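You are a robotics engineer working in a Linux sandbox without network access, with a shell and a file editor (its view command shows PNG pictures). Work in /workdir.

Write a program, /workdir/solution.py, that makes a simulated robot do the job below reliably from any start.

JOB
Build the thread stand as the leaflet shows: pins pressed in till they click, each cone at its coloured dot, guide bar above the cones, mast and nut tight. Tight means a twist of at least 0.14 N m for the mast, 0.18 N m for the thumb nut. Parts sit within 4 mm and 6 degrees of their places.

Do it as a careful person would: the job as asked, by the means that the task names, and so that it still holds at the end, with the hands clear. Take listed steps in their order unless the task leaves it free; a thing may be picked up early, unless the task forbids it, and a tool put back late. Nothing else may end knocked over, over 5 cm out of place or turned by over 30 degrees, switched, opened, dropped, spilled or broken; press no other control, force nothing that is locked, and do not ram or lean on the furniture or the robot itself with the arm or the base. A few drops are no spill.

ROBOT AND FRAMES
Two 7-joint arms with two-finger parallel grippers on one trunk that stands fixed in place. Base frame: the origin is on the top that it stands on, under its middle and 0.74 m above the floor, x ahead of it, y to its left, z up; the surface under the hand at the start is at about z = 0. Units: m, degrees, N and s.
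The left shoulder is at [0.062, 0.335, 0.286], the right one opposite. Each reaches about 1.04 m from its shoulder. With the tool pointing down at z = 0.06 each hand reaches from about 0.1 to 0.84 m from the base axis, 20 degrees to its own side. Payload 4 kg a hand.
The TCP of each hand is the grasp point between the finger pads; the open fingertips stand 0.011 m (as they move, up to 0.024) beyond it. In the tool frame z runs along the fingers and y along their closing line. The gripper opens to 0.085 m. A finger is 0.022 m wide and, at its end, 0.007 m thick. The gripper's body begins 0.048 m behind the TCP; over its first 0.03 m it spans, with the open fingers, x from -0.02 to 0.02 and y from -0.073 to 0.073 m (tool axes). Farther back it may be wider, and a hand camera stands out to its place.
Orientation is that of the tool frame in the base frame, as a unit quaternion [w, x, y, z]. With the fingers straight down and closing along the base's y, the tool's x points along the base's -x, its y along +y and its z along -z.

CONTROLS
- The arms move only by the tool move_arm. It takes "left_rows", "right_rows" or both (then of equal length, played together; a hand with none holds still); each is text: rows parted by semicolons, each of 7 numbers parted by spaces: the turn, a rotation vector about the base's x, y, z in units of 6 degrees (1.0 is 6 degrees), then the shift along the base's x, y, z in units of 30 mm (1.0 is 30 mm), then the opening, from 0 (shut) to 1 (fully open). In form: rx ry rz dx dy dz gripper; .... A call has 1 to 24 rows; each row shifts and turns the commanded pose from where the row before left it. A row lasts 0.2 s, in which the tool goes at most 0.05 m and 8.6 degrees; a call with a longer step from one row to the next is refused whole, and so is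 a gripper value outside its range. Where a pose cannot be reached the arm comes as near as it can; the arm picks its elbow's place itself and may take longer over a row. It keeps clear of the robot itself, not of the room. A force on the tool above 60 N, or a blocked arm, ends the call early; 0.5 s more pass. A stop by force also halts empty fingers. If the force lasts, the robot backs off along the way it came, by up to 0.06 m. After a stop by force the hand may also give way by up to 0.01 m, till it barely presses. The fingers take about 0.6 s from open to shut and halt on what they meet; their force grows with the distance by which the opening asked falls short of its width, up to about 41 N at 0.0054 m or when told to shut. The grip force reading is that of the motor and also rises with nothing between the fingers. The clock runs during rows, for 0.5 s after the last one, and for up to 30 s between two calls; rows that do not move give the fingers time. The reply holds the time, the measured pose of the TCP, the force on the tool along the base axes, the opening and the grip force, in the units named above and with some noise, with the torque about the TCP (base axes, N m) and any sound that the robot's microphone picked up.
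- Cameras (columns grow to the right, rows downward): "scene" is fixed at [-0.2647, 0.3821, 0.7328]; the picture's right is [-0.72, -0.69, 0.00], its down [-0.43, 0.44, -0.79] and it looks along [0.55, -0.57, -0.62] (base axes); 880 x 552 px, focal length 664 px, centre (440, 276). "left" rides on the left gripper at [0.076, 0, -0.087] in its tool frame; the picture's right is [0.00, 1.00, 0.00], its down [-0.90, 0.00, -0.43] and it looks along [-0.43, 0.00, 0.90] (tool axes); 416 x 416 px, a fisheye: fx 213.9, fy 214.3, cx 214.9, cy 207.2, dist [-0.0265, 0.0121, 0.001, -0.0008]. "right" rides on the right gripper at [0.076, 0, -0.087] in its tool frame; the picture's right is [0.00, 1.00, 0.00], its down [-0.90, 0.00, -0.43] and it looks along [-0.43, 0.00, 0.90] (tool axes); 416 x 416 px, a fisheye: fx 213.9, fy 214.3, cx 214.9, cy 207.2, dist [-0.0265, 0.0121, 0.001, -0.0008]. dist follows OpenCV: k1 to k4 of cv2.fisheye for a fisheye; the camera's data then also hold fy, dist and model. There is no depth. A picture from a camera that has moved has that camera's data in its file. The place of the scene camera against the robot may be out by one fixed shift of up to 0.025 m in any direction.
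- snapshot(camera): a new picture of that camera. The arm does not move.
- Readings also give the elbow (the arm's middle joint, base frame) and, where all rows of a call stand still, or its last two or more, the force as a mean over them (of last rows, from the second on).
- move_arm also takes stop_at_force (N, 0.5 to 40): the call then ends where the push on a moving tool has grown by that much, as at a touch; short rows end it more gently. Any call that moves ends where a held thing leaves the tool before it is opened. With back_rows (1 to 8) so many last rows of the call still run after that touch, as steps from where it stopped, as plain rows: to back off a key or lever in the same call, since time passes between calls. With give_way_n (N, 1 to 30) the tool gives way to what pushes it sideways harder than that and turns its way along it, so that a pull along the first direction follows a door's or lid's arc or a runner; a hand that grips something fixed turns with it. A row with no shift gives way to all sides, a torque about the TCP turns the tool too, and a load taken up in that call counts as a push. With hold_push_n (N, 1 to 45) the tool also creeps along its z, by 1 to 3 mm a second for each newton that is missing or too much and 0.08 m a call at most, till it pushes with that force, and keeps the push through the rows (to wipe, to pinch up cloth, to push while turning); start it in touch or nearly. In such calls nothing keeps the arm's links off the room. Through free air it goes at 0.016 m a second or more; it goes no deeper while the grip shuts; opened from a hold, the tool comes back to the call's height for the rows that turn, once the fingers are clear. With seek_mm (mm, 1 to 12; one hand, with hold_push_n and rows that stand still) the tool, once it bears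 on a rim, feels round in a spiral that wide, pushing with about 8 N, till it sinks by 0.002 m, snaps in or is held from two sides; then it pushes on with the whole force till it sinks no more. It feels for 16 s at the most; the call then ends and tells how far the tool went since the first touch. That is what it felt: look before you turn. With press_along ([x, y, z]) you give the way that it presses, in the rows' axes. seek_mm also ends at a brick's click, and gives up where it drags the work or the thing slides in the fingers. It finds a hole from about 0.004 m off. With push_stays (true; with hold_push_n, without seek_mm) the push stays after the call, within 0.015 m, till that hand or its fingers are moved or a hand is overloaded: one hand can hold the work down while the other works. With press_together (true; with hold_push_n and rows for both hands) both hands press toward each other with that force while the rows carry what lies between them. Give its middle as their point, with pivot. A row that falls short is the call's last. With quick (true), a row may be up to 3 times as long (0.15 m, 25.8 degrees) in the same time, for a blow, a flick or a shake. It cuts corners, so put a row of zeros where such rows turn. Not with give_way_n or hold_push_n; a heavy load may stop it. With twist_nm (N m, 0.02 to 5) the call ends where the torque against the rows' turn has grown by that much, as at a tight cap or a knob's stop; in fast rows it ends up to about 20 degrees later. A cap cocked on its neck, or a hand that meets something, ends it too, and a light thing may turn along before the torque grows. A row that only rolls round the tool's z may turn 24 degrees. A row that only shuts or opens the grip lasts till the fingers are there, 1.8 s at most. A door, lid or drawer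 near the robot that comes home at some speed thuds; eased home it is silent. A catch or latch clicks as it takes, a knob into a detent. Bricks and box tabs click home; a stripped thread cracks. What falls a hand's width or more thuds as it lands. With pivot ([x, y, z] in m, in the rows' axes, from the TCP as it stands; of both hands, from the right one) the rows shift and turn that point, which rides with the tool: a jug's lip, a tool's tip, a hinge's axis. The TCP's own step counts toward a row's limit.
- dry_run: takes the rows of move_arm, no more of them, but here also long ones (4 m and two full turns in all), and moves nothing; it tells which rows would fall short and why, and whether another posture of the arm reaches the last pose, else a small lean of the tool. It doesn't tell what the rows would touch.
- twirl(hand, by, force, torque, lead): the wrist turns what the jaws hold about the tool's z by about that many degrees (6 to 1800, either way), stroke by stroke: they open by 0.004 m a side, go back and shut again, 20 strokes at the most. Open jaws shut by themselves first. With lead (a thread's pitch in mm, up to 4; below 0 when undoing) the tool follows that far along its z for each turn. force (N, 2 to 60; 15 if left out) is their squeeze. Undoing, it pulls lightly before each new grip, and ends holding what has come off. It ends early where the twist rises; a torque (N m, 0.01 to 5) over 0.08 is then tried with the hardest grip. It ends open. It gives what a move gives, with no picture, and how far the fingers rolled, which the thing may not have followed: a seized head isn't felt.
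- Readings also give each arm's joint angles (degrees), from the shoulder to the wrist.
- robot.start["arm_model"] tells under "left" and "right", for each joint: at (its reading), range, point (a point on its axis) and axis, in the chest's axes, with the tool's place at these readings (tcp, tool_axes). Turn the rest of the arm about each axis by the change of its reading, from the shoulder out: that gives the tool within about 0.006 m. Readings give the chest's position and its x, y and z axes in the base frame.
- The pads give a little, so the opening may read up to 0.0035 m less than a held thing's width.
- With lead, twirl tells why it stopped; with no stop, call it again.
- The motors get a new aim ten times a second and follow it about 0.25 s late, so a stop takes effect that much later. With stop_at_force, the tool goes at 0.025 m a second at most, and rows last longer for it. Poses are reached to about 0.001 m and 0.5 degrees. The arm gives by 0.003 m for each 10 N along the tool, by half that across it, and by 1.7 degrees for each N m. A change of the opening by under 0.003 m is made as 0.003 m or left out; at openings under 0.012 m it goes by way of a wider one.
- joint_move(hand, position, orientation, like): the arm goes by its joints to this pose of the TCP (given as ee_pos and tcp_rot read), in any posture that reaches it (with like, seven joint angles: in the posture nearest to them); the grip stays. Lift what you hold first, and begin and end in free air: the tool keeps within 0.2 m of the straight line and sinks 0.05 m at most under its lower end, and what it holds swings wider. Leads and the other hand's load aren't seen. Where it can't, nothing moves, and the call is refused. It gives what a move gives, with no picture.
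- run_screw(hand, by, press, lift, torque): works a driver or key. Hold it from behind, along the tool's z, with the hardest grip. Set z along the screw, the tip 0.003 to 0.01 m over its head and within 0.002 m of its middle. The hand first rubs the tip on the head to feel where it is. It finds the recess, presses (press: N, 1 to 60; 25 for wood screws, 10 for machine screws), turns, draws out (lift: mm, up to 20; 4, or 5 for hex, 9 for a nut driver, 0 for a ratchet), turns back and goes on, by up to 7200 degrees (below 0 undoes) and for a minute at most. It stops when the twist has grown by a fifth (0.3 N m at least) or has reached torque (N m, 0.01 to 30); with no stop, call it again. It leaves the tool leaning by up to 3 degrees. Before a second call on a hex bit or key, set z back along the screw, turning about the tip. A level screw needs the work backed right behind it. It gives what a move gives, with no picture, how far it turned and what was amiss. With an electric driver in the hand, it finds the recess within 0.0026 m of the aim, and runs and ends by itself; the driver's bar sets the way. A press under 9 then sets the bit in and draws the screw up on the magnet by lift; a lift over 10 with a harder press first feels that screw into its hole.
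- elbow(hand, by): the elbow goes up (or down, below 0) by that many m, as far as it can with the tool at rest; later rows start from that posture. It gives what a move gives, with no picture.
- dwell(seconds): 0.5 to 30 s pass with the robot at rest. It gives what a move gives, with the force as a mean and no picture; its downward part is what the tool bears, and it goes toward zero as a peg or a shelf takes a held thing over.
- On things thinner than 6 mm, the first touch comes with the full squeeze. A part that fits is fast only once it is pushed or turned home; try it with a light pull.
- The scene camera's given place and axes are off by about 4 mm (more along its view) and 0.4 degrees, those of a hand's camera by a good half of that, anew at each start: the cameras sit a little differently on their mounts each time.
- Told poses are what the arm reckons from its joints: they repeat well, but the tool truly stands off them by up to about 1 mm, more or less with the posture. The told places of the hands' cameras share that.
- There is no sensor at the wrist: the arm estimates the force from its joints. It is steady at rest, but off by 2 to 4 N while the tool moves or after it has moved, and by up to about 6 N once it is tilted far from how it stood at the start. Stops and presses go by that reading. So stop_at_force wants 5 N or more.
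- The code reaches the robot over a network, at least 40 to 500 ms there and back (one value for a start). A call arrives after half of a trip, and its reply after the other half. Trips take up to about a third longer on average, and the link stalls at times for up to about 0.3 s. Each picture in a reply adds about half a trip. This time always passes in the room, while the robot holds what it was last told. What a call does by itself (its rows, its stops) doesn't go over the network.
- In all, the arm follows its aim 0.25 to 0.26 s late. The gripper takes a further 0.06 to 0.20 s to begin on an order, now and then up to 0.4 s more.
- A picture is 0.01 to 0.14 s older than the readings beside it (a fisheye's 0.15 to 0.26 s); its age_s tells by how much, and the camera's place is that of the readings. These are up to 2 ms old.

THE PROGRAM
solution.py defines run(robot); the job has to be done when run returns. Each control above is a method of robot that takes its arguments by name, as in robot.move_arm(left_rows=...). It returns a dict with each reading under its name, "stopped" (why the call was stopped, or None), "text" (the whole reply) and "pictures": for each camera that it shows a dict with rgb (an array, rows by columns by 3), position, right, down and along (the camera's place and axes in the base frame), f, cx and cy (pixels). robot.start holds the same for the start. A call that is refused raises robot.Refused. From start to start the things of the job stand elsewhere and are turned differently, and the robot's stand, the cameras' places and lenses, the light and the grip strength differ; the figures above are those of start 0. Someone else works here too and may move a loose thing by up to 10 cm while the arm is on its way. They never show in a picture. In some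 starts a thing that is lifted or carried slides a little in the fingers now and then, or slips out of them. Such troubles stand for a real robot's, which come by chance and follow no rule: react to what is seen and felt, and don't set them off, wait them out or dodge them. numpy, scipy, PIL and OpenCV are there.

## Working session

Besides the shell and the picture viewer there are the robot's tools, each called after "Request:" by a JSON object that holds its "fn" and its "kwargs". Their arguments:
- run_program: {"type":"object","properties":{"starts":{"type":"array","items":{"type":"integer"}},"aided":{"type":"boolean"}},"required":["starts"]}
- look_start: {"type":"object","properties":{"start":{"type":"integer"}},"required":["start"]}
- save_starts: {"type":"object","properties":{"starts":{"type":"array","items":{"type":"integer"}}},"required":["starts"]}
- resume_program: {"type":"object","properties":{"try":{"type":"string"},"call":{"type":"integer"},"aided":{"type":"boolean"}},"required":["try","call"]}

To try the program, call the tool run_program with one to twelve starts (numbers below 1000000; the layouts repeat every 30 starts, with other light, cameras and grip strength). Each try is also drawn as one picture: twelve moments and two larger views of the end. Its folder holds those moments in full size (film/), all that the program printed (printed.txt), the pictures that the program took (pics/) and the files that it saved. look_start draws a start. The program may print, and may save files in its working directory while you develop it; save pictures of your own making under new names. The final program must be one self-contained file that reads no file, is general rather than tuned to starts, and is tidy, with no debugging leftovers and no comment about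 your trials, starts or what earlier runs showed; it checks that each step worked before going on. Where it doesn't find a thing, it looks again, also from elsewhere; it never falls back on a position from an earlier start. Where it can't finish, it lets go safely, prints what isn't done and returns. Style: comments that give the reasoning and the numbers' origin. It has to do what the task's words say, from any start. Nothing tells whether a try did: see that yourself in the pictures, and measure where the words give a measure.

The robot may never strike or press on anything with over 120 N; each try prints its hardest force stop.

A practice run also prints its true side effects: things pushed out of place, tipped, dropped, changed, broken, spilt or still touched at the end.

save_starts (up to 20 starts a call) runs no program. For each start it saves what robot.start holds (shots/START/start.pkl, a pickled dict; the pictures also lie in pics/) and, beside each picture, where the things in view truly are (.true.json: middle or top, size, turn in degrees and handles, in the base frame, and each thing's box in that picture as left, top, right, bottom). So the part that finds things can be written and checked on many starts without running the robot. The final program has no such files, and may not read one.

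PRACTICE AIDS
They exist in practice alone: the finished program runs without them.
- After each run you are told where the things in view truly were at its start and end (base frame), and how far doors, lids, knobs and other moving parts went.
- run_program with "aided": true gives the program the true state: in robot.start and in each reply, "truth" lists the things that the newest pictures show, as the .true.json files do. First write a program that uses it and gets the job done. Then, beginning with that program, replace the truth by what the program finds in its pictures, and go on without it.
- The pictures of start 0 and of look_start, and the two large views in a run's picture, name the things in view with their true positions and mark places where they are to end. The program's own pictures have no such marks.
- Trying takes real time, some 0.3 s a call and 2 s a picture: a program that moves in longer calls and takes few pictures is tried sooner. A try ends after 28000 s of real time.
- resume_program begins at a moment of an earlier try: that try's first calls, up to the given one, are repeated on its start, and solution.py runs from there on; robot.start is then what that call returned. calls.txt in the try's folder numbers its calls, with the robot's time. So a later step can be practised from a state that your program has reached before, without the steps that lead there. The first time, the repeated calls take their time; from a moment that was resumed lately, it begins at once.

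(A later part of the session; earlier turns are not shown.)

```bash
cd /workdir && cat src/a_head.py src/b_geom.py src/b2_parts.py src/c_view.py
```

```text
"""Builds the thread stand in the leaflet's order: mast, pins, seats, cones, caps, bar, nut.

Everything is found with the two hand cameras, which are first calibrated on the base's dots.
Lengths are in metres, angles in degrees, forces in newtons.
"""
import itertools
import re
from collections import Counter
from dataclasses import dataclass, field
from functools import cached_property

import cv2
import numpy as np
from scipy.optimize import least_squares
from scipy.spatial.transform import Rotation

UP = np.array([0.0, 0.0, 1.0])
HANDS = ('left', 'right')


class Trouble(Exception):
    """A step did not work; the caller looks again and retries, or gives up."""
# ---------------------------------------------------------------- geometry

def turn(axis, degrees):
    """Rotation matrices about 'x', 'y' or 'z' for an angle or an array of angles."""
    angle = np.radians(np.asarray(degrees, float))
    i, j = {'x': (1, 2), 'y': (2, 0), 'z': (0, 1)}[axis]
    out = np.zeros(angle.shape + (3, 3)) + np.eye(3)
    out[..., i, i] = out[..., j, j] = np.cos(angle)
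    out[..., j, i] = np.sin(angle)
    out[..., i, j] = -np.sin(angle)
    return out


def wrap(degrees, period=360.0):
    return (degrees + period / 2) % period - period / 2


def norm(vectors):
    return np.linalg.norm(vectors, axis=-1)


def unit(vectors):
    return vectors / np.maximum(norm(vectors), 1e-12)[..., None]


def frame_along(axis):
    """Some frame whose z is the given direction."""
    z = unit(np.asarray(axis, float))
    x = unit(np.cross([0, 1, 0] if abs(z[1]) < 0.9 else [1, 0, 0], z))
    return np.column_stack([x, np.cross(z, x), z])


def tool_frame(yaw, tilt=0.0):
    """Fingers down, camera toward -x; then leant by tilt (camera on top) and turned by yaw."""
    return turn('z', yaw) @ turn('y', tilt) @ np.diag([-1.0, 1.0, -1.0])


@dataclass
class Solid:
    """An obstacle: a box, or a cylinder about its frame's z."""
    centre: np.ndarray
    half: tuple
    frame: np.ndarray
    round: bool = False

    def distance(self, points):
        local = np.abs((points - self.centre) @ self.frame)
        if self.round:
            over = np.stack([np.hypot(local[..., 0], local[..., 1]), local[..., 2]], -1)
        else:
            over = local
        over = over - self.half
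        return norm(np.maximum(over, 0)) + np.minimum(over.max(-1), 0)


def box(centre, half, frame=np.eye(3)):
    return Solid(np.asarray(centre, float), tuple(half), frame)


def rod(start, end, radius):
    start, end = np.asarray(start, float), np.asarray(end, float)
    return Solid((start + end) / 2, (radius, norm(end - start) / 2), frame_along(end - start), True)


def clearance(centres, radii, solids):
    """Least gap between sets of balls (centres: ... x balls x 3) and the solids, up to 0.1 m."""
    gap = np.full(centres.shape[:-2], 0.1)
    low, high = centres.reshape(-1, 3).min(0), centres.reshape(-1, 3).max(0)
    for solid in solids:
        apart = norm(solid.centre - np.clip(solid.centre, low, high))
        if apart < norm(solid.half) + radii.max() + 0.1:
            gap = np.minimum(gap, (solid.distance(centres) - radii).min(-1))
    return gap


# ---------------------------------------------------------------- the robot's shape

# Link lengths and joint ranges as robot.start['arm_model'] gives them. The links' small sideways
# offsets are left out, which costs up to 15 mm: good enough to choose postures and to keep the
# arm's links clear, while the hand's own clearance is always worked out from its exact pose.
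SIDE = {'left': 1, 'right': -1}
UPPER_ARM, FOREARM, WRIST_TO_TCP = 0.4208, 0.3143, 0.3095
JOINT_LOW = np.array([-175, -126, -175, 2, -175, -117, -175.0])
JOINT_HIGH = np.array([175, 126, 175, 145, 175, 117, 175.0])
FULL_OPENING = 0.085
FINGER_HALF_WIDTH = 0.011


def shoulder(hand):
    return np.array([0.06, 0.33 * SIDE[hand], 0.2858])


def forward(hand, joints):
    """Elbow, wrist, TCP and tool frame for joint angles (... x 7)."""
    q = np.moveaxis(np.asarray(joints, float), -1, 0)
    side = SIDE[hand]
    frame = turn('z', -side * q[0]) @ turn('y', q[1])
    elbow = shoulder(hand) + UPPER_ARM * frame[..., 2]
    frame = frame @ turn('z', side * q[2]) @ turn('y', q[3])
    wrist = elbow + FOREARM * frame[..., 2]
    frame = frame @ turn('z', side * q[4]) @ turn('y', q[5]) @ turn('z', side * q[6] + 180)
    return elbow, wrist, wrist + WRIST_TO_TCP * frame[..., 2], frame


def split_zyz(frame, flip):
    """Angles a, b, c with frame = Rz(a) Ry(b) Rz(c); flip picks the solution with b < 0."""
    first = np.degrees(np.arctan2(frame[..., 1, 2], frame[..., 0, 2]))
    bend = np.degrees(np.arccos(np.clip(frame[..., 2, 2], -1, 1)))
    last = np.degrees(np.arctan2(frame[..., 2, 1], -frame[..., 2, 0]))
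    return wrap(first + 180 * flip), np.where(flip, -bend, bend), wrap(last + 180 * flip)


def inverse(hand, tcp, frame, swivel=0.0, flip=False):
    """Joint angles for TCP poses, with the elbow swung by swivel out of its highest place.

    Beyond reach the elbow comes out straight, which lies outside its range.
    """
    reach = tcp - WRIST_TO_TCP * frame[..., 2] - shoulder(hand)
    length = np.clip(norm(reach), 0.15, UPPER_ARM + FOREARM - 1e-5)[..., None]
    along = unit(reach)
    foot = (UPPER_ARM ** 2 - FOREARM ** 2 + length ** 2) / (2 * length)
    rise = unit(UP - along * along[..., 2:])
    swivel = np.radians(swivel)[..., None]
    rise = np.cos(swivel) * rise + np.sin(swivel) * np.cross(along, rise)
    upper = unit(along * foot + rise * np.sqrt(UPPER_ARM ** 2 - foot ** 2))
    fore = unit(along * length - upper * UPPER_ARM)
    hinge = unit(np.cross(upper, fore))
    first = np.stack([np.cross(hinge, upper), hinge, upper], -1)
    a1, q2, a3 = split_zyz(first, first[..., 2, 0] > 0)
    q4 = np.degrees(np.arccos(np.clip((upper * fore).sum(-1), -1, 1)))
    rest = np.swapaxes(first @ turn('y', q4), -1, -2) @ frame @ turn('z', 180)
    a5, q6, a7 = split_zyz(rest, flip)
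    side = SIDE[hand]
    return np.stack(np.broadcast_arrays(-side * a1, q2, side * a3, q4, side * a5, q6, side * a7), -1)


def joint_margin(joints):
    return np.minimum(joints - JOINT_LOW, JOINT_HIGH - joints).min(-1)


def fingertip(width):
    """How far the fingertips stand beyond the TCP: they swing on links 57 mm long."""
    return np.sqrt(0.05715 ** 2 - (width / 2 - 0.0052) ** 2) - 0.0323


def hand_balls(width, closing_to=None):
    """Balls (x, y, z, radius; tool frame) that cover the gripper, its cameras and the wrist.

    The outline is measured in pictures of the gripper, in mm.
    """
    y, z = 500 * width, 1000 * fingertip(width if closing_to is None else closing_to)
    finger = [(x, y + 3.5, z - 4, 4) for x in (-7.5, 0, 7.5)]
    finger += [(x, y + r - 1, z - back, r) for x in (-5, 5) for back, r in ((14, 6), (25, 7))]
    finger += [(0, y + 11, z - 37, 12), (0, y + 18, z - 51, 14)]
    finger += [(x, 30 + 0.5 * y, -57, 15) for x in (-5, 5)]
    finger += [(x, 44 + 0.3 * y, -80, 16) for x in (-5, 5)]
    finger += [(0, 13, -68, 21), (-41, 7, -101, 16), (-41, 7, -114, 16), (55, 28, -153, 24)]
    balls = finger + [(x, -side, back, r) for x, side, back, r in finger]
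    balls += [(0, 0, -112, 38), (0, 0, -135, 39), (82, 0, -100, 21), (52, 0, -115, 14)]
    balls += [(55, 0, -153, 24)] + [(0, 0, -back, 46) for back in (170, 205, 240, 275)]
    return np.array(balls) / 1000


def placed(balls, tcp, frame):
    """Centres of tool-frame balls at the given poses."""
    return tcp[..., None, :] + balls[:, :3] @ np.swapaxes(frame, -1, -2)


def link_balls(hand, joints):
    """Balls along the forearm and the outer half of the upper arm; 60 mm covers the housings."""
    elbow, wrist = (point[..., None, :] for point in forward(hand, joints)[:2])
    upper = shoulder(hand) + np.linspace(0.45, 1, 5)[:, None] * (elbow - shoulder(hand))
    fore = elbow + np.linspace(0.2, 1, 5)[:, None] * (wrist - elbow)
    return np.concatenate([upper, fore], -2), np.full(10, 0.06)


def arm_solids(hand, joints):
    """An arm as an obstacle for the other one."""
    elbow, wrist, tcp, _ = forward(hand, joints)
    return [rod(shoulder(hand), elbow, 0.07), rod(elbow, wrist, 0.07), rod(wrist, tcp, 0.1)]


def trunk_solids():
    """The two arms' pedestals and the camera post between them, as the pictures show them."""
    solids = [rod([0, 0, 0], [0, 0, 0.08], 0.052), rod([0, 0, 0], [0, 0, 0.15], 0.035),
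              box([-0.01, 0, 0.14], (0.085, 0.03, 0.018)),
              rod([0.01, 0, 0.15], [-0.25, 0, 0.9], 0.03)]
    for hand in HANDS:
        x, y, z = shoulder(hand)
        solids += [rod([x, y, 0], [x, y, z], 0.05), box([x - 0.05, y, 0.04], (0.03, 0.04, 0.04)),
                   rod([x, y, z - 0.05], [x, y, z + 0.06], 0.072)]
    return solids


def trunk_balls():
    """The same, roughly, as balls: for what they hide from a camera."""
    balls = [(0, 0, 0.03, 0.05), (0, 0, 0.08, 0.04)] + [(x, 0, 0.14, 0.028) for x in (-0.06, -0.02, 0.02, 0.05)]
    return balls + [(*shoulder(hand)[:2], z, 0.046) for hand in HANDS for z in np.arange(0.03, 0.32, 0.04)]
# ---------------------------------------------------------------- the kit
# All sizes were measured in the hand cameras' pictures or felt with the fingers.

BASE_HALF = (0.155, 0.0425)
BASE_TOP = 0.016
SOCKETS = (-0.122, -0.052, 0.052, 0.122)      # along the base
SOCKET_TOP = 0.027
DOT_SIDE = -0.032                             # each socket's dot lies this far across the base
PIN_SPACING = 0.05                            # in the block that the pins come in
BLOCK_TOP = 0.05
PIN_FOOT, MAST_FOOT = 0.005, 0.012            # heights at which they stand in their holders
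LEAFLET_HALF = 0.215
CONE_COLOURS = ('red', 'yellow', 'green', 'blue')


@dataclass(frozen=True)
class Kind:
    name: str
    body: tuple      # stacked cylinders: (radius, lower end, upper end) from the part's foot
    rims: tuple      # circles that show as edges: (radius, height)
    width: float     # where it is gripped
    low: float       # the fingertips stay this far above its foot
    mid: float       # the height on its axis that lies on the pads' middle line
    tilts: tuple     # leans of the tool with which it can be fitted, the best first
    entry: float     # height of its foot above the table where it meets its pin, stud or socket
    rest: float      # where it comes to bear, before any pressing or screwing
    home: float      # and where it ends

    @property
    def height(self):
        return self.body[-1][2]

    @property
    def above(self):
        """How far the hand rises from its grip till the fingertips are above the part."""
        return self.height - self.low + 0.004


LEANS = (0, 12, -12, 24, -24, 36, -36)
MAST = Kind('mast', ((0.009, 0, 0.012), (0.006, 0.012, 0.124), (0.0125, 0.124, 0.15), (0.003, 0.15, 0.172)),
            ((0.0125, 0.15),), 0.025, 0.128, 0.14, LEANS[:5], 0.030, 0.020, BASE_TOP)
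PIN = Kind('pin', ((0.004, 0, 0.096),), ((0.0037, 0.0955),),
           0.008, 0.066, 0.083, LEANS, SOCKET_TOP, 0.021, BASE_TOP)
# A seat goes 96 mm down its pin, which passes the palm only if the tool leans by 27 degrees or more.
SEAT = Kind('seat', ((0.024, 0, 0.013),), ((0.0235, 0.013), (0.009, 0.013)),
            0.047, 0.003, 0.016, (36, 43, 30, 50), 0.112, BASE_TOP, BASE_TOP)
CONE = Kind('cone', ((0.021, 0, 0.021), (0.019, 0.021, 0.042), (0.017, 0.042, 0.055), (0.013, 0.055, 0.062)),
            ((0.013, 0.062), (0.0047, 0.062)), 0.038, 0.03, 0.046, LEANS, 0.112, 0.029, 0.029)
CAP = Kind('cap', ((0.016, 0, 0.005), (0.0085, 0.005, 0.016)), ((0.016, 0.003), (0.0085, 0.016), (0.0043, 0.016)),
           0.017, 0.0065, 0.016, LEANS, 0.112, 0.091, 0.091)
BAR = Kind('bar', ((0.009, 0, 0.012),), ((0.0035, 0.012),), 0.018, 0.003, 0.014, (0, 12, 24), 0.188, 0.166, 0.166)
NUT = Kind('nut', ((0.0135, 0, 0.016),), ((0.0135, 0.016), (0.003, 0.016)),
           0.027, 0.004, 0.014, (0,), 0.188, 0.184, 0.178)
BAR_HALF = (0.138, 0.009, 0.006)


@dataclass(eq=False)
class Part:
    kind: Kind
    foot: np.ndarray
    frame: np.ndarray = field(default_factory=lambda: np.eye(3))
    colour: str = ''

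    def at(self, point):
        return self.foot + self.frame @ point

    @property
    def yaw(self):
        return np.degrees(np.arctan2(self.frame[1, 0], self.frame[0, 0]))

    def carried(self, origin, frame):
        """The same part in the frame that this origin and frame are given in."""
        return Part(self.kind, origin + frame @ self.foot, frame @ self.frame, self.colour)

    def solids(self):
        if self.kind is BAR:
            return [box(self.at(UP * BAR_HALF[2]), BAR_HALF, self.frame)]
        return [rod(self.at(UP * low), self.at(UP * high), radius) for radius, low, high in self.kind.body]

    def balls(self):
        """Balls (x, y, z, radius) that fill out the part."""
        if self.kind is BAR:
            balls = [(x, 0, 0.006, 0.01) for x in np.linspace(-0.13, 0.13, 15)]
        else:
            balls = [(0, 0, z, radius) for radius, low, high in self.kind.body
                     for z in np.linspace(low, high, int((high - low) / 0.015) + 3)[1:-1]]
        return np.array([[*self.at(ball[:3]), ball[3]] for ball in balls])


@dataclass
class Base:
    middle: np.ndarray
    yaw: float

    def at(self, along, across=0.0, height=0.0):
        return self.middle + turn('z', self.yaw) @ [along, across, height]

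    def solids(self):
        plate = box(self.at(0, 0, BASE_TOP / 2), (*BASE_HALF, BASE_TOP / 2), turn('z', self.yaw))
        sockets = [rod(self.at(along), self.at(along, 0, SOCKET_TOP), 0.008) for along in SOCKETS]
        return [plate, rod(self.at(0), self.at(0, 0, MAST.entry), 0.003)] + sockets


@dataclass(frozen=True)
class Step:
    """A part and its place along the base."""
    kind: Kind
    along: float = 0.0
    colour: str = ''

    def __str__(self):
        where = f' at socket {SOCKETS.index(self.along) + 1}' if self.along else ''
        return f'{self.colour} {self.kind.name}{where}'.strip()

    def part(self, base):
        return Part(self.kind, base.at(self.along, 0, self.kind.home), turn('z', base.yaw), self.colour)


def furniture(leaflet):
    """The leaflet, which leans back by 31 degrees; and, less sure, the carton beside it and the wall."""
    edge, frame = leaflet[0], turn('z', leaflet[1])
    sheet = box(edge + frame @ [0.08, 0, 0.133], (0.004, LEAFLET_HALF + 0.01, 0.157), frame @ turn('y', 31))
    carton = box(edge + frame @ [0.09, -LEAFLET_HALF - 0.2, 0.045], (0.09, 0.17, 0.045), frame)
    return sheet, [carton, box([edge[0] + 0.29, 0, 1], (0.1, 2, 1))]


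def holders(parts):
    """The wooden plate under the mast and the block under the pins; both stay when the parts are gone."""
    solids = [rod(part.foot - MAST_FOOT * UP, part.foot, 0.04) for part in parts if part.kind is MAST]
    pins = [part.foot * [1, 1, 0] for part in parts if part.kind is PIN]
    if len(pins) > 1:
        first, last = max(itertools.combinations(pins, 2), key=lambda ends: norm(ends[0] - ends[1]))
        yaw = np.degrees(np.arctan2(*(last - first)[1::-1]))
        solids.append(box((first + last) / 2, (norm(last - first) / 2 + 0.028, 0.022, 0.025), turn('z', yaw)))
    return solids
# ---------------------------------------------------------------- pictures

# Colours as log ratios to the table's wood, which takes out light and colour cast:
# (green, red over green, blue over green). Measured on the parts in the hand cameras' pictures.
COLOURS = {'wood': (0, 0, 0), 'white': (0.55, -0.21, 0.26), 'grey': (0, -0.18, 0.22),
           'black': (-0.9, -0.19, 0.22), 'purple': (-0.2, 0.04, 0.6), 'red': (-1.1, 0.8, -0.05),
           'yellow': (-0.3, 0.08, -0.9), 'green': (-0.6, -0.53, -0.3), 'blue': (-0.9, -0.37, 0.62)}
CAMERA_IN_TOOL = np.array([0.076, 0, -0.087])
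LENS_CIRCLE = 228        # pixels from the centre; beyond it the fisheye's picture is black


def sample(image, pixels):
    """Interpolated values of an image at pixels of any shape."""
    flat = pixels.reshape(-1, 2).astype(np.float32)
    rows = np.resize(flat, (len(flat) // 1000 + 1, 1000, 2))    # remap wants a map under 32768 wide
    values = cv2.remap(image, rows, None, cv2.INTER_LINEAR)
    return values.reshape((-1,) + image.shape[2:])[:len(flat)].reshape(pixels.shape[:-1] + image.shape[2:])


def table_grid(low, high, step):
    """Points at z = 0, in rows along x and columns along y."""
    x, y = np.meshgrid(np.arange(low[0], high[0], step), np.arange(low[1], high[1], step), indexing='ij')
    return np.stack([x, y, np.zeros_like(x)], -1)


class Camera:
    """What is learnt about a hand's camera: how it sits on its mount, and how it shows the wood."""

    def __init__(self):
        self.mount = np.zeros(6)
        self.wood = None

    @property
    def poor(self):
        """Whether its colour cast is so strong that a channel clips or drowns in the grain."""
        return self.wood is not None and self.wood.max() > 4 * self.wood.min()

    def learn_wood(self, views):
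        self.wood = np.median(np.concatenate([view.table_pixels() for view in views]), 0).astype(float)
        # Where a channel clips on the wood, its level follows from the gripper's neutral palm.
        palm = np.mean([view.rgb[375:405, 180:250] for view in views], (0, 1, 2))
        _, red, blue = COLOURS['black']
        from_palm = self.wood[1] * palm / palm[1] * np.exp([-red, 0, -blue])
        self.wood = np.where(self.wood > 245, np.maximum(from_palm, self.wood), self.wood)


class View:
    """One picture of a hand's fisheye camera, with the pose and opening of that hand."""

    def __init__(self, camera, picture, tcp, tool, width):
        self.camera, self.rgb = camera, picture['rgb']
        self.tcp, self.tool, self.width = tcp, tool, width
        self.focal = np.array([picture['f'], picture['fy']])
        self.middle = np.array([picture['cx'], picture['cy']])
        self.dist = np.asarray(picture['dist'])
        self.told_place = np.asarray(picture['position'], float)
        axes = np.column_stack([picture['right'], picture['down'], picture['along']])
        self.told_axes = Rotation.from_matrix(axes).as_matrix()
        self.set_mount(camera.mount)

    def set_mount(self, mount):
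        """Corrects the told camera pose by a shift and a rotation vector in the camera's axes."""
        self.place = self.told_place + self.told_axes @ mount[:3]
        self.axes = self.told_axes @ Rotation.from_rotvec(mount[3:]).as_matrix()

    def stretch(self, angle):
        square, k = angle * angle, self.dist
        return 1 + square * (k[0] + square * (k[1] + square * (k[2] + square * k[3])))

    def project(self, points):
        local = (points - self.place) @ self.axes
        off_axis = np.maximum(np.hypot(local[..., 0], local[..., 1]), 1e-9)
        angle = np.minimum(np.arctan2(off_axis, local[..., 2]), 1.5)
        scale = angle * self.stretch(angle) / off_axis
        return local[..., :2] * scale[..., None] * self.focal + self.middle

    def ray(self, pixels):
        flat = (np.asarray(pixels, float) - self.middle) / self.focal
        angle = radius = np.maximum(norm(flat), 1e-9)
        for _ in range(4):
            angle = radius / self.stretch(angle)
        sideways = flat * (np.sin(angle) / radius)[..., None]
        return np.concatenate([sideways, np.cos(angle)[..., None]], -1) @ self.axes.T

    @cached_property
    def free_depth(self):
        """For each pixel, how far its ray goes before it meets the robot; 0 outside the lens."""
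        pixels = np.dstack(np.meshgrid(np.arange(self.rgb.shape[1]), np.arange(self.rgb.shape[0])))
        rays = self.ray(pixels)
        balls = hand_balls(self.width)
        balls = balls[balls[:, 2] > -0.09]
        balls[:, :3] = placed(balls, self.tcp, self.tool)
        depth = np.full(pixels.shape[:2], 9.0, np.float32)
        for *centre, radius in [*balls, *trunk_balls()]:
            centre = centre - self.place
            along = rays @ centre
            chord = (radius + 0.0015) ** 2 - (centre @ centre - along ** 2)
            hit = (chord > 0) & (along > 0)
            depth[hit] = np.minimum(depth[hit], along[hit] - np.sqrt(chord[hit]))
        depth[norm(pixels - self.middle) > LENS_CIRCLE] = 0
        depth[:3] = depth[-3:] = depth[:, :3] = depth[:, -3:] = 0
        return depth

    def shows(self, points):
        return sample(self.free_depth, self.project(points)) > norm(points - self.place)

    def table_pixels(self):
        """Pixels of the table in front of the robot, most of which are bare wood."""
        points = table_grid((0.08, -0.45), (0.45, 0.25), 0.01)
        return sample(self.rgb, self.project(points[self.shows(points)]))

    @cached_property
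    def colours(self):
        """For each name in COLOURS, how likely each pixel has that colour."""
        image = cv2.GaussianBlur(self.rgb.astype(np.float32), (0, 0), 0.7) + 1
        logs, grain = np.log(image), (1.5 / image[..., ::2]) ** 2
        costs = []
        for name, (light, red, blue) in COLOURS.items():
            plain = np.float32(np.log(self.camera.wood + 1) + light + [red, 0, blue])
            brighter = logs[..., 1] - plain[1]
            brighter[(image[..., 1] > 250) & (brighter < 0)] = 0
            # Shadow darkens a pixel but keeps its tint, as far as no channel is clipped.
            error = logs - np.minimum(plain + brighter[..., None], np.float32(np.log(256)))
            shadow = {'wood': 0.6, 'white': 0.25, 'grey': 0.25}.get(name, 0.45)
            variance = np.float32(0.07 + 0.2 * np.hypot(red, blue)) ** 2 + grain
            tint = (error[..., ::2] - error[..., 1:2]) ** 2 / variance + np.log(variance)
            costs.append((brighter / np.where(brighter > 0, 0.25, shadow)) ** 2 + tint.sum(-1))
        odds = np.exp((np.min(costs, 0) - costs) / 2)
        return dict(zip(COLOURS, (odds / odds.sum(0)).astype(np.float32)))

    @cached_property
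    def tint(self):
        """How much bluer than the wood each pixel is: about 0.16 on steel, 0 on wood, its shadows and holes."""
        red, green, blue = cv2.split(cv2.GaussianBlur(self.rgb / self.camera.wood, (0, 0), 0.7).astype(np.float32))
        # Where red clips, green has to stand in for it, with half the difference.
        warm, gain = (green, 2) if self.camera.wood[0] > 245 else (red, 1)
        return gain * (blue - warm) / (blue + warm + 0.5)

    @cached_property
    def slopes(self):
        """Each channel's gradient along the columns and the rows, in units of the wood's brightness."""
        image = cv2.GaussianBlur(self.rgb / self.camera.wood, (0, 0), 0.8).astype(np.float32)
        return [cv2.Sobel(image, -1, *order, ksize=1, scale=0.5) for order in ((1, 0), (0, 1))]
```

```bash
cd /workdir && cat src/d_fit.py src/d2_find.py
```

```text
# ---------------------------------------------------------------- fitting edges

EDGE_POINTS = 8          # points to an edge


def circle_edges(radius, centre, arcs=4):
    """A level circle as arcs; an edge is an array of points x (place, direction) x 3."""
    angle = (np.arange(arcs * EDGE_POINTS) + 0.5) * 2 * np.pi / (arcs * EDGE_POINTS)
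    cos, sin, zero = np.cos(angle), np.sin(angle), 0 * angle
    places = centre + radius * np.column_stack([cos, sin, zero])
    return np.stack([places, np.column_stack([-sin, cos, zero])], 1).reshape(arcs, EDGE_POINTS, 2, 3)


def line_edges(start, end, pieces=1):
    start, end = np.asarray(start, float), np.asarray(end, float)
    share = (np.arange(pieces * EDGE_POINTS)[:, None] + 0.5) / (pieces * EDGE_POINTS)
    places = start + share * (end - start)
    return np.stack([places, unit(end - start) + 0 * places], 1).reshape(pieces, EDGE_POINTS, 2, 3)


def moved_edges(edges, origin, frame):
    edges = edges @ frame.T
    edges[:, :, 0] += origin
    return edges


def edge_scorer(view, edges, hidden=False):
    """A function that rates how well the picture has these edges at other places.

    An edge counts by the mean colour step across it, whatever its sign. The square root keeps one
    strong edge from outweighing the rest. It takes the edges' points as (trials x edges x points x 3).
    """
    points, directions = edges[:, :, 0], edges[:, :, 1]
    along = unit(view.project(points + 1e-4 * directions) - view.project(points))
    weight = (view.shows(points) & ~hidden) / EDGE_POINTS
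    across = [(along[..., 1] * weight)[..., None], (-along[..., 0] * weight)[..., None]]

    def score(trials):
        pixels = view.project(trials)
        step = sum(sample(slope, pixels) * normal for slope, normal in zip(view.slopes, across))
        return np.sqrt(norm(step.sum(-2)) * weight.sum(-1)).sum(-1) / max(weight.sum(), 1)
    return score


def climb(score, spans, steps):
    """The best offsets within +-spans on a grid of these steps, refined to a ninth of a step."""
    spans, steps = np.asarray(spans, float), np.asarray(steps, float)
    best = np.zeros(len(spans))
    for _ in range(3):
        axes = [np.arange(-count, count + 1) * step for count, step in zip(np.round(spans / steps), steps)]
        trials = best + np.stack(np.meshgrid(*axes), -1).reshape(-1, len(spans))
        scores = np.concatenate([score(part) for part in np.array_split(trials, len(trials) // 500 + 1)])
        best = trials[scores.argmax()]
        spans, steps = np.where(spans > 0, steps * 2 / 3, 0), steps / 3
    return best, scores.max()


def hidden_by(view, edges, solids):
    """Which of the edges' points lie behind one of the solids."""
    points = edges[:, :, 0, None]
    sight = unit(view.place - points)
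    hidden = np.zeros(edges.shape[:2], bool)
    for solid in solids:
        # Each line of sight is probed every 2 mm where it passes the solid.
        size = norm(solid.half)
        along = ((solid.centre - points) * sight).sum(-1) + np.arange(-size, size, 0.002)
        hidden |= ((solid.distance(points + sight * along[..., None]) < -0.0005) & (along > 0.002)).any(-1)
    return hidden


def fit_level(views, edges_in, middle, span, twist=0.0, solids=()):
    """The level shift and the turn about middle that best lay the edges_in(view) onto the views.

    Returns these and their score. Edges behind the solids do not count.
    """
    models = [edges_in(view) for view in views]
    scorers = [edge_scorer(view, edges, hidden_by(view, edges, solids)) for view, edges in zip(views, models)]
    pixel = min(norm(middle - view.place) / view.focal[0] for view in views)
    reach = max(norm(edges[:, :, 0] - middle).max() for edges in models)

    def score(trials):
        frames = np.swapaxes(turn('z', trials[:, 2]), 1, 2)[:, None]
        middles = (middle + trials * [1, 1, 0])[:, None, None]
        return np.mean([scorer((edges[:, :, 0] - middle) @ frames + middles)
                        for scorer, edges in zip(scorers, models)], 0)
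    found, best = climb(score, [span, span, twist], [pixel, pixel, np.degrees(pixel / reach)])
    note(views, models, middle, found, best, solids)  # dev
    return found * [1, 1, 0], found[2], best


def part_edges(view, part):
    """A part's rims, and the outlines of its long cylinders as this camera sees them."""
    edges = [circle_edges(radius, height * UP) for radius, height in part.kind.rims]
    if part.kind is BAR:
        corners = np.array([[1, 1, 2], [-1, 1, 2], [-1, -1, 2], [1, -1, 2]]) * BAR_HALF
        edges += [circle_edges(0.0025, [along, 0, BAR.height], 2) for along in SOCKETS]
        edges += [line_edges(corners[i - 1], corners[i], 4 if i % 2 else 1) for i in range(4)]
    if part.kind in (MAST, PIN):
        side = unit(np.cross(UP, (view.place - part.foot) @ part.frame))
        edges += [line_edges(sign * radius * side + max(low, 0.025) * UP, sign * radius * side + high * UP,
                             1 + int((high - low) / 0.04))
                  for radius, low, high in part.kind.body if high > 0.025 for sign in (-1, 1)]
    return moved_edges(np.concatenate(edges), part.foot, part.frame)


def pin_top_contrast(view, tops):
    """How much a grey disc of a pin's width stands out at each of these places."""
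    def ring(radius):
        return sample(view.tint, view.project(tops[..., None, :] + circle_edges(radius, 0, 2)[:, :, 0].reshape(-1, 3)))
    return ((ring(0.0015) + ring(0.003)) / 2 - ring(0.0055)).mean(-1)


def fit_part(view, part, span, solids=()):
    """The part where the view shows it, within span of where it is thought to be; and the score."""
    if part.kind is PIN:
        # The block's empty holes have stronger edges than a pin's top, but not its tint.
        top = part.at(UP * PIN.height)
        shift, _c = climb(lambda trials: pin_top_contrast(view, top + trials), [span, span, 0], [0.0007] * 3)
        dbg('tint', _c)  # dev
        part, span = Part(PIN, part.foot + shift, part.frame), 0.0015
    shift, twist, score = fit_level([view], lambda view: part_edges(view, part), part.at(UP * part.kind.height),
                                    span, 2.0 if part.kind is BAR else 0.0, [*part.solids(), *solids])
    return Part(part.kind, part.foot + shift, turn('z', twist) @ part.frame, part.colour), score


# ---------------------------------------------------------------- calibrating a camera

def ring_edges(view, centre, half_width):
    """Both sides of a bright ring of 6.2 mm radius; blur keeps them at least 1.2 pixels from its middle."""
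    half_width = max(half_width, 1.2 * norm(centre - view.place) / view.focal[0])
    return np.concatenate([circle_edges(0.0062 + side * half_width, centre, 2) for side in (-1, 1)])


def dot_edges(view, centre):
    return ring_edges(view, centre, 0.0009)


def socket_edges(view, centre):
    return ring_edges(view, centre, 0.002)


def fit_base(views, base, span, parts, solids=()):
    """The base where the views show it, by its marks, its outline and the parts on it; and the score."""
    corners = [base.at(x * BASE_HALF[0], y * BASE_HALF[1], BASE_TOP) for x, y in ((1, 1), (-1, 1), (-1, -1), (1, -1))]
    outline = [line_edges(corners[i - 1], corners[i], 3 if i % 2 else 2) for i in range(4)]

    def edges_in(view):
        return np.concatenate(outline + [dot_edges(view, base.at(along, DOT_SIDE, BASE_TOP)) for along in SOCKETS]
                              + [socket_edges(view, base.at(along, 0, SOCKET_TOP)) for along in SOCKETS]
                              + [part_edges(view, part) for part in parts if part.kind not in (PIN, BAR)])
    solids = [*solids, *(solid for part in parts for solid in part.solids())]
    shift, twist, score = fit_level(views, edges_in, base.middle, span, np.degrees(span / BASE_HALF[0]), solids)
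    return Base(base.middle + shift, base.yaw + twist), score


def calibrate(camera, stations, base):
    """Finds the camera's mount from the base's dots and sockets; returns the base as it then sees it.

    A station is a list of views that differ only by the last joint's roll, so they share the
    arm's own small error of up to 1 mm, which is solved for alongside.
    """
    marks = [(dot_edges, (along, DOT_SIDE, BASE_TOP)) for along in SOCKETS]
    marks += [(socket_edges, (along, 0, SOCKET_TOP)) for along in SOCKETS]
    sightings = []
    for number, views in enumerate(stations):
        for view in views:
            seen = [(edges(view, base.at(*mark)), mark) for edges, mark in marks]
            seen = [(edges, mark) for edges, mark in seen if view.shows(edges[:, :, 0]).all()
                    and norm(base.at(*mark) - view.place) < 0.45]
            if len(seen) < 3:
                continue
            # The whole pattern is laid on first, so that no mark is taken for its neighbour.
            common = fit_level([view], lambda _: np.concatenate([edges for edges, _ in seen]), base.middle, 0.012)[0]
            for edges, mark in seen:
                edges = moved_edges(edges, common, np.eye(3))
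                shift, _, score = fit_level([view], lambda _: edges, base.at(*mark), 0.003)
                if score > 0.25:
                    sightings.append((number, view, mark, view.project(base.at(*mark) + common + shift)))
    if len(sightings) < 20:
        raise Trouble("too few of the base's marks are in view to calibrate the camera")

    def residuals(unknowns):
        mount, errors = unknowns[:6], unknowns[9:].reshape(-1, 6)
        trial = Base(np.append(unknowns[6:8], 0), unknowns[8])
        for view in itertools.chain(*stations):
            view.set_mount(mount)
        misses = []
        for number, view, mark, pixel in sightings:
            point = trial.at(*mark)
            point = point + errors[number, :3] + np.cross(errors[number, 3:], point - view.tcp)
            misses.append((view.project(point) - pixel) / 0.2)
        # The priors are the errors' stated sizes: 2.5 mm and 0.3 degrees for the mount.
        priors = [mount / np.repeat([0.0025, 0.005], 3), (errors / np.repeat([5e-4, 1e-3], 3)).ravel()]
        return np.concatenate(misses + priors)
    start = np.r_[camera.mount, base.middle[:2], base.yaw, np.zeros(6 * len(stations))]
    fit = least_squares(residuals, start, loss='soft_l1', x_scale='jac', ftol=1e-4)
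    misses = norm(residuals(fit.x)[:2 * len(sightings)].reshape(-1, 2)) * 0.2
    dbg('calib', len(sightings), 'miss', np.percentile(misses, [50, 90, 100]).round(2), 'mount', (fit.x[:3] * 1000).round(2), np.degrees(fit.x[3:6]).round(2), 'base', fit.x[6:9], 'err', (fit.x[9:].reshape(-1, 6)[:2] * 1000).round(1).tolist())  # dev
    if np.median(misses) > 0.7:
        raise Trouble('the views of the base do not agree with each other')
    camera.mount = fit.x[:6]
    return Base(np.append(fit.x[6:8], 0), fit.x[8])
# ---------------------------------------------------------------- finding the parts

MAP_STEP = 0.002
MAP = table_grid((-0.08, -0.8), (0.66, 0.54), MAP_STEP)      # all of the table that the hands reach
NEUTRAL = ('white', 'grey', 'black')


class TableMap:
    """The colours of several views, laid onto levels above the table.

    A thing is sharp on the level of its own height, and a smear on the others.
    """

    def __init__(self, views):
        self.views, self.levels = views, {}

    def blend(self, image_of, height, treat=lambda layer: layer):
        """The mean of the views' images on that level, each treated there; the near views count most."""
        if height not in self.levels:
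            points = MAP + height * UP
            self.levels[height] = [
                (view.project(points).astype(np.float32),
                 np.float32(view.shows(points) / norm(points - view.place) ** 6 / (10 if view.camera.poor else 1)))
                for view in self.views]
        level = self.levels[height]
        total = sum(treat(sample(image_of(view), pixels)) * weight for view, (pixels, weight) in zip(self.views, level))
        return total / (sum(weight for _, weight in level) + 1)

    def mean(self, names, height):
        return self.blend(lambda view: sum(view.colours[name] for name in names), height)

    def steel_tops(self, radius, height, holder):
        """Up to 1 where all near views have a grey disc at that height, above a wooden holder.

        Upright steel mirrors the table, so only its level top shows. It has to stand out on all
        sides, which edges and lines do not.
        """
        around = shape(lambda x, y: abs(np.hypot(x, y) - 1.6 * radius - 0.0032) < 0.0013, 1.6 * radius + 0.005)

        def contrast(tint):
            disc = ring_share(tint, 0, 0.6 * radius)
            return np.clip((disc - cv2.dilate(disc, around)) / 0.06, 0, 1)

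        def greyness(tint):
            return np.log(np.clip(ring_share(tint, 0, 0.6 * radius) / 0.1, 0.1, 1))
        return (self.blend(lambda view: view.tint, height, contrast)
                * np.exp(self.blend(lambda view: view.tint, height, greyness))
                * ring_share(self.mean(('wood', 'yellow'), holder), radius + 0.004, radius + 0.014))


def shape(inside, size):
    offsets = np.arange(-round(size / MAP_STEP), round(size / MAP_STEP) + 1) * MAP_STEP
    return inside(offsets[:, None], offsets[None, :]).astype(np.uint8)


def share(image, inside, size):
    """The image's mean over the shape inside(x, y) around each place."""
    kernel = shape(inside, size).astype(np.float32)
    return cv2.filter2D(image, -1, kernel / kernel.sum(), borderType=cv2.BORDER_REPLICATE)


def ring_share(image, inner, outer):
    return share(image, lambda x, y: (np.hypot(x, y) >= inner) & (np.hypot(x, y) <= outer), outer)


def best_turned(rate, yaws):
    """The place and yaw where rate(share_of) is highest; share_of takes shapes in the turned axes."""
    best = (-1, None, None)
    for yaw in yaws:
        cos, sin = np.cos(np.radians(yaw)), np.sin(np.radians(yaw))
        scores = rate(lambda image, inside, size: share(
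            image, lambda x, y: inside(x * cos + y * sin, y * cos - x * sin), size))
        if scores.max() > best[0]:
            best = (scores.max(), MAP.reshape(-1, 3)[scores.argmax()].copy(), yaw)
    return best


def find_oblong(image, half, rim):
    """Score, middle and yaw of an oblong of that colour, with a rim that is not."""
    def within(grow):
        return lambda u, v: (abs(u) <= half[0] + grow) & (abs(v) <= half[1] + grow)

    def beside(u, v):
        return within(rim)(u, v) & (abs(v) > half[1] + 0.004)

    def beyond(u, v):
        return (abs(v) <= half[1]) & (abs(u) > half[0] + 0.002) & (abs(u) <= half[0] + rim)

    def rate(share_of):
        size = np.hypot(half[0] + rim, half[1] + rim)
        return share_of(image, within(-0.002), size) * (
            1 - share_of(image, beside, size)) * (1 - 0.5 * share_of(image, beyond, size))
    rough = best_turned(rate, np.arange(0, 180, 4.0))[2]
    return best_turned(rate, rough + np.arange(-2.5, 2.6, 0.5))


def find_base(views):
    """The base, with its dots on the side that DOT_SIDE names; None if it is not in the views."""
    score, middle, yaw = find_oblong(TableMap(views).mean(('purple', 'blue'), BASE_TOP), BASE_HALF, 0.016)
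    dbg('base', score, middle, yaw)  # dev
    if score < 0.45:
        return None

    def dot_score(base):
        dots = [base.at(along, DOT_SIDE, BASE_TOP) for along in SOCKETS]
        return sum(fit_level([view], lambda _: dot_edges(view, dot), dot, 0.005)[2] for view in views for dot in dots)
    return max((Base(middle, wrap(yaw + half_turn)) for half_turn in (0, 180)), key=dot_score)


def read_dots(views, base):
    """The colour of each socket's dot: the order of the four colours that fits the close views best."""
    tints = []
    for along in SOCKETS:
        centre = base.at(along, DOT_SIDE, BASE_TOP)
        points = circle_edges(0.002, centre)[:, :, 0].reshape(-1, 3)
        logs = np.median([np.log((sample(view.rgb, view.project(points)).mean(0) + 1) / view.camera.wood)
                          for view in views if view.shows(points).all()], 0)
        tints.append(logs[::2] - logs[1])
    return min(itertools.permutations(CONE_COLOURS), key=lambda order: sum(
        norm(tint - COLOURS[name][1:]) ** 2 for tint, name in zip(tints, order)))


def find_leaflet(table):
    """Middle and yaw of the leaflet's lower edge: paper beyond it, wood before it and at its ends.

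    The purple view from above, in its lower right corner, tells it from mats and other tables.
    """
    paper = 1 - table.mean(('wood', 'yellow'), 0.0)
    white, purple = table.mean(('white', 'grey'), 0.0), table.mean(('purple', 'blue'), 0.0)

    def rate(share_of):
        def band(image, near, far, right, left):
            return share_of(image, lambda u, v: (u > near) & (u < far) & (v > right) & (v < left), 0.25)
        half = LEAFLET_HALF
        ends = band(paper, 0, 0.016, half + 0.004, half + 0.03) + band(paper, 0, 0.016, -half - 0.03, -half - 0.004)
        return (band(paper, 0.002, 0.02, -half, half) * (1 - band(paper, -0.016, -0.002, -half, half)) * (1 - ends / 4)
                * np.minimum(1, 2 * band(white, 0.002, 0.04, 0, half))
                * np.minimum(1, 4 * band(purple, 0.01, 0.06, -0.19, -0.03)))
    score, middle, yaw = best_turned(rate, np.arange(-20, 21, 2.0))
    dbg('leaflet', score, middle, yaw)  # dev
    return (middle, yaw) if score > 0.3 else None


def peaks(scores, count, least, apart):
    """Up to count places with a score of at least least, no nearer to each other than apart."""
    scores, found = scores.copy(), []
    while len(found) < count and scores.max() >= least:
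        found.append(MAP.reshape(-1, 3)[scores.argmax()].copy())
        dbg('   peak', float(scores.max()), found[-1][:2])  # dev
        scores[norm(MAP - found[-1]) < apart] = 0
    dbg('   next', float(scores.max()), MAP.reshape(-1, 3)[scores.argmax()][:2])  # dev
    return found


def find_parts(table, wanted, taken):
    """The loose parts. wanted counts them by kind or cone colour; taken are solids where none can be."""
    parts, free = [], np.ones(MAP.shape[:2], bool)

    def block(solids, margin):
        for solid in solids:
            free[solid.distance(MAP + 0.006 * UP) < margin] = False

    def add(kind, scores, count, least, height=0.0, colour=''):
        dbg(kind.name, colour)  # dev
        for place in peaks(scores * free, count, least, 0.025):
            parts.append(Part(kind, place + height * UP, colour=colour))
            block(parts[-1].solids(), 0.008)

    block(taken, 0.008)
    black = table.mean(('black',), 0.01)
    if wanted[BAR]:
        score, middle, yaw = find_oblong(black * free, BAR_HALF, 0.014)
        dbg('bar', score, middle, yaw)  # dev
        if score > 0.4:
            parts.append(Part(BAR, middle, turn('z', yaw)))
            block(parts[-1].solids(), 0.008)
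    top = table.mean(('white', 'grey'), CONE.height)
    top = ring_share(top, 0.006, 0.011) * (1 - ring_share(top, 0.017, 0.022))
    for colour in CONE_COLOURS:
        thread = np.minimum(1, 3 * ring_share(table.mean((colour,), 0.025), 0, 0.019))
        add(CONE, top * thread, wanted[colour], 0.15, colour=colour)
    white = table.mean(('white', 'grey'), SEAT.height)
    add(SEAT, ring_share(white, 0.012, 0.021) * (1 - ring_share(white, 0.029, 0.036))
        * (1 - ring_share(white, 0, 0.006)), wanted[SEAT], 0.2)
    add(CAP, ring_share(black, 0, 0.012) * (1 - ring_share(black, 0.021, 0.027)) ** 3, wanted[CAP], 0.3)
    brass = table.mean(('yellow',), 0.01)
    add(NUT, ring_share(brass, 0.004, 0.011) * (1 - ring_share(brass, 0.019, 0.025)) ** 3
        * ring_share(1 - table.mean(('white',), 0.0), 0.019, 0.03), wanted[NUT], 0.3)
    # The steel mirrors the table, so only its level top faces show: as grey spots against the wood.
    if wanted[MAST]:
        height = MAST_FOOT + MAST.rims[0][1]
        add(MAST, ring_share(table.agreed(NEUTRAL, height), 0, 0.011) * ring_share(
            table.mean(('wood', 'yellow'), height), 0.016, 0.024), 1, 0.15, MAST_FOOT)
    if wanted[PIN]:
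        height = PIN_FOOT + PIN.height
        add(PIN, ring_share(table.agreed(NEUTRAL, height), 0, 0.003) * ring_share(
            table.mean(('wood', 'yellow'), height), 0.007, 0.012), wanted[PIN], 0.1, PIN_FOOT)
    return parts
```

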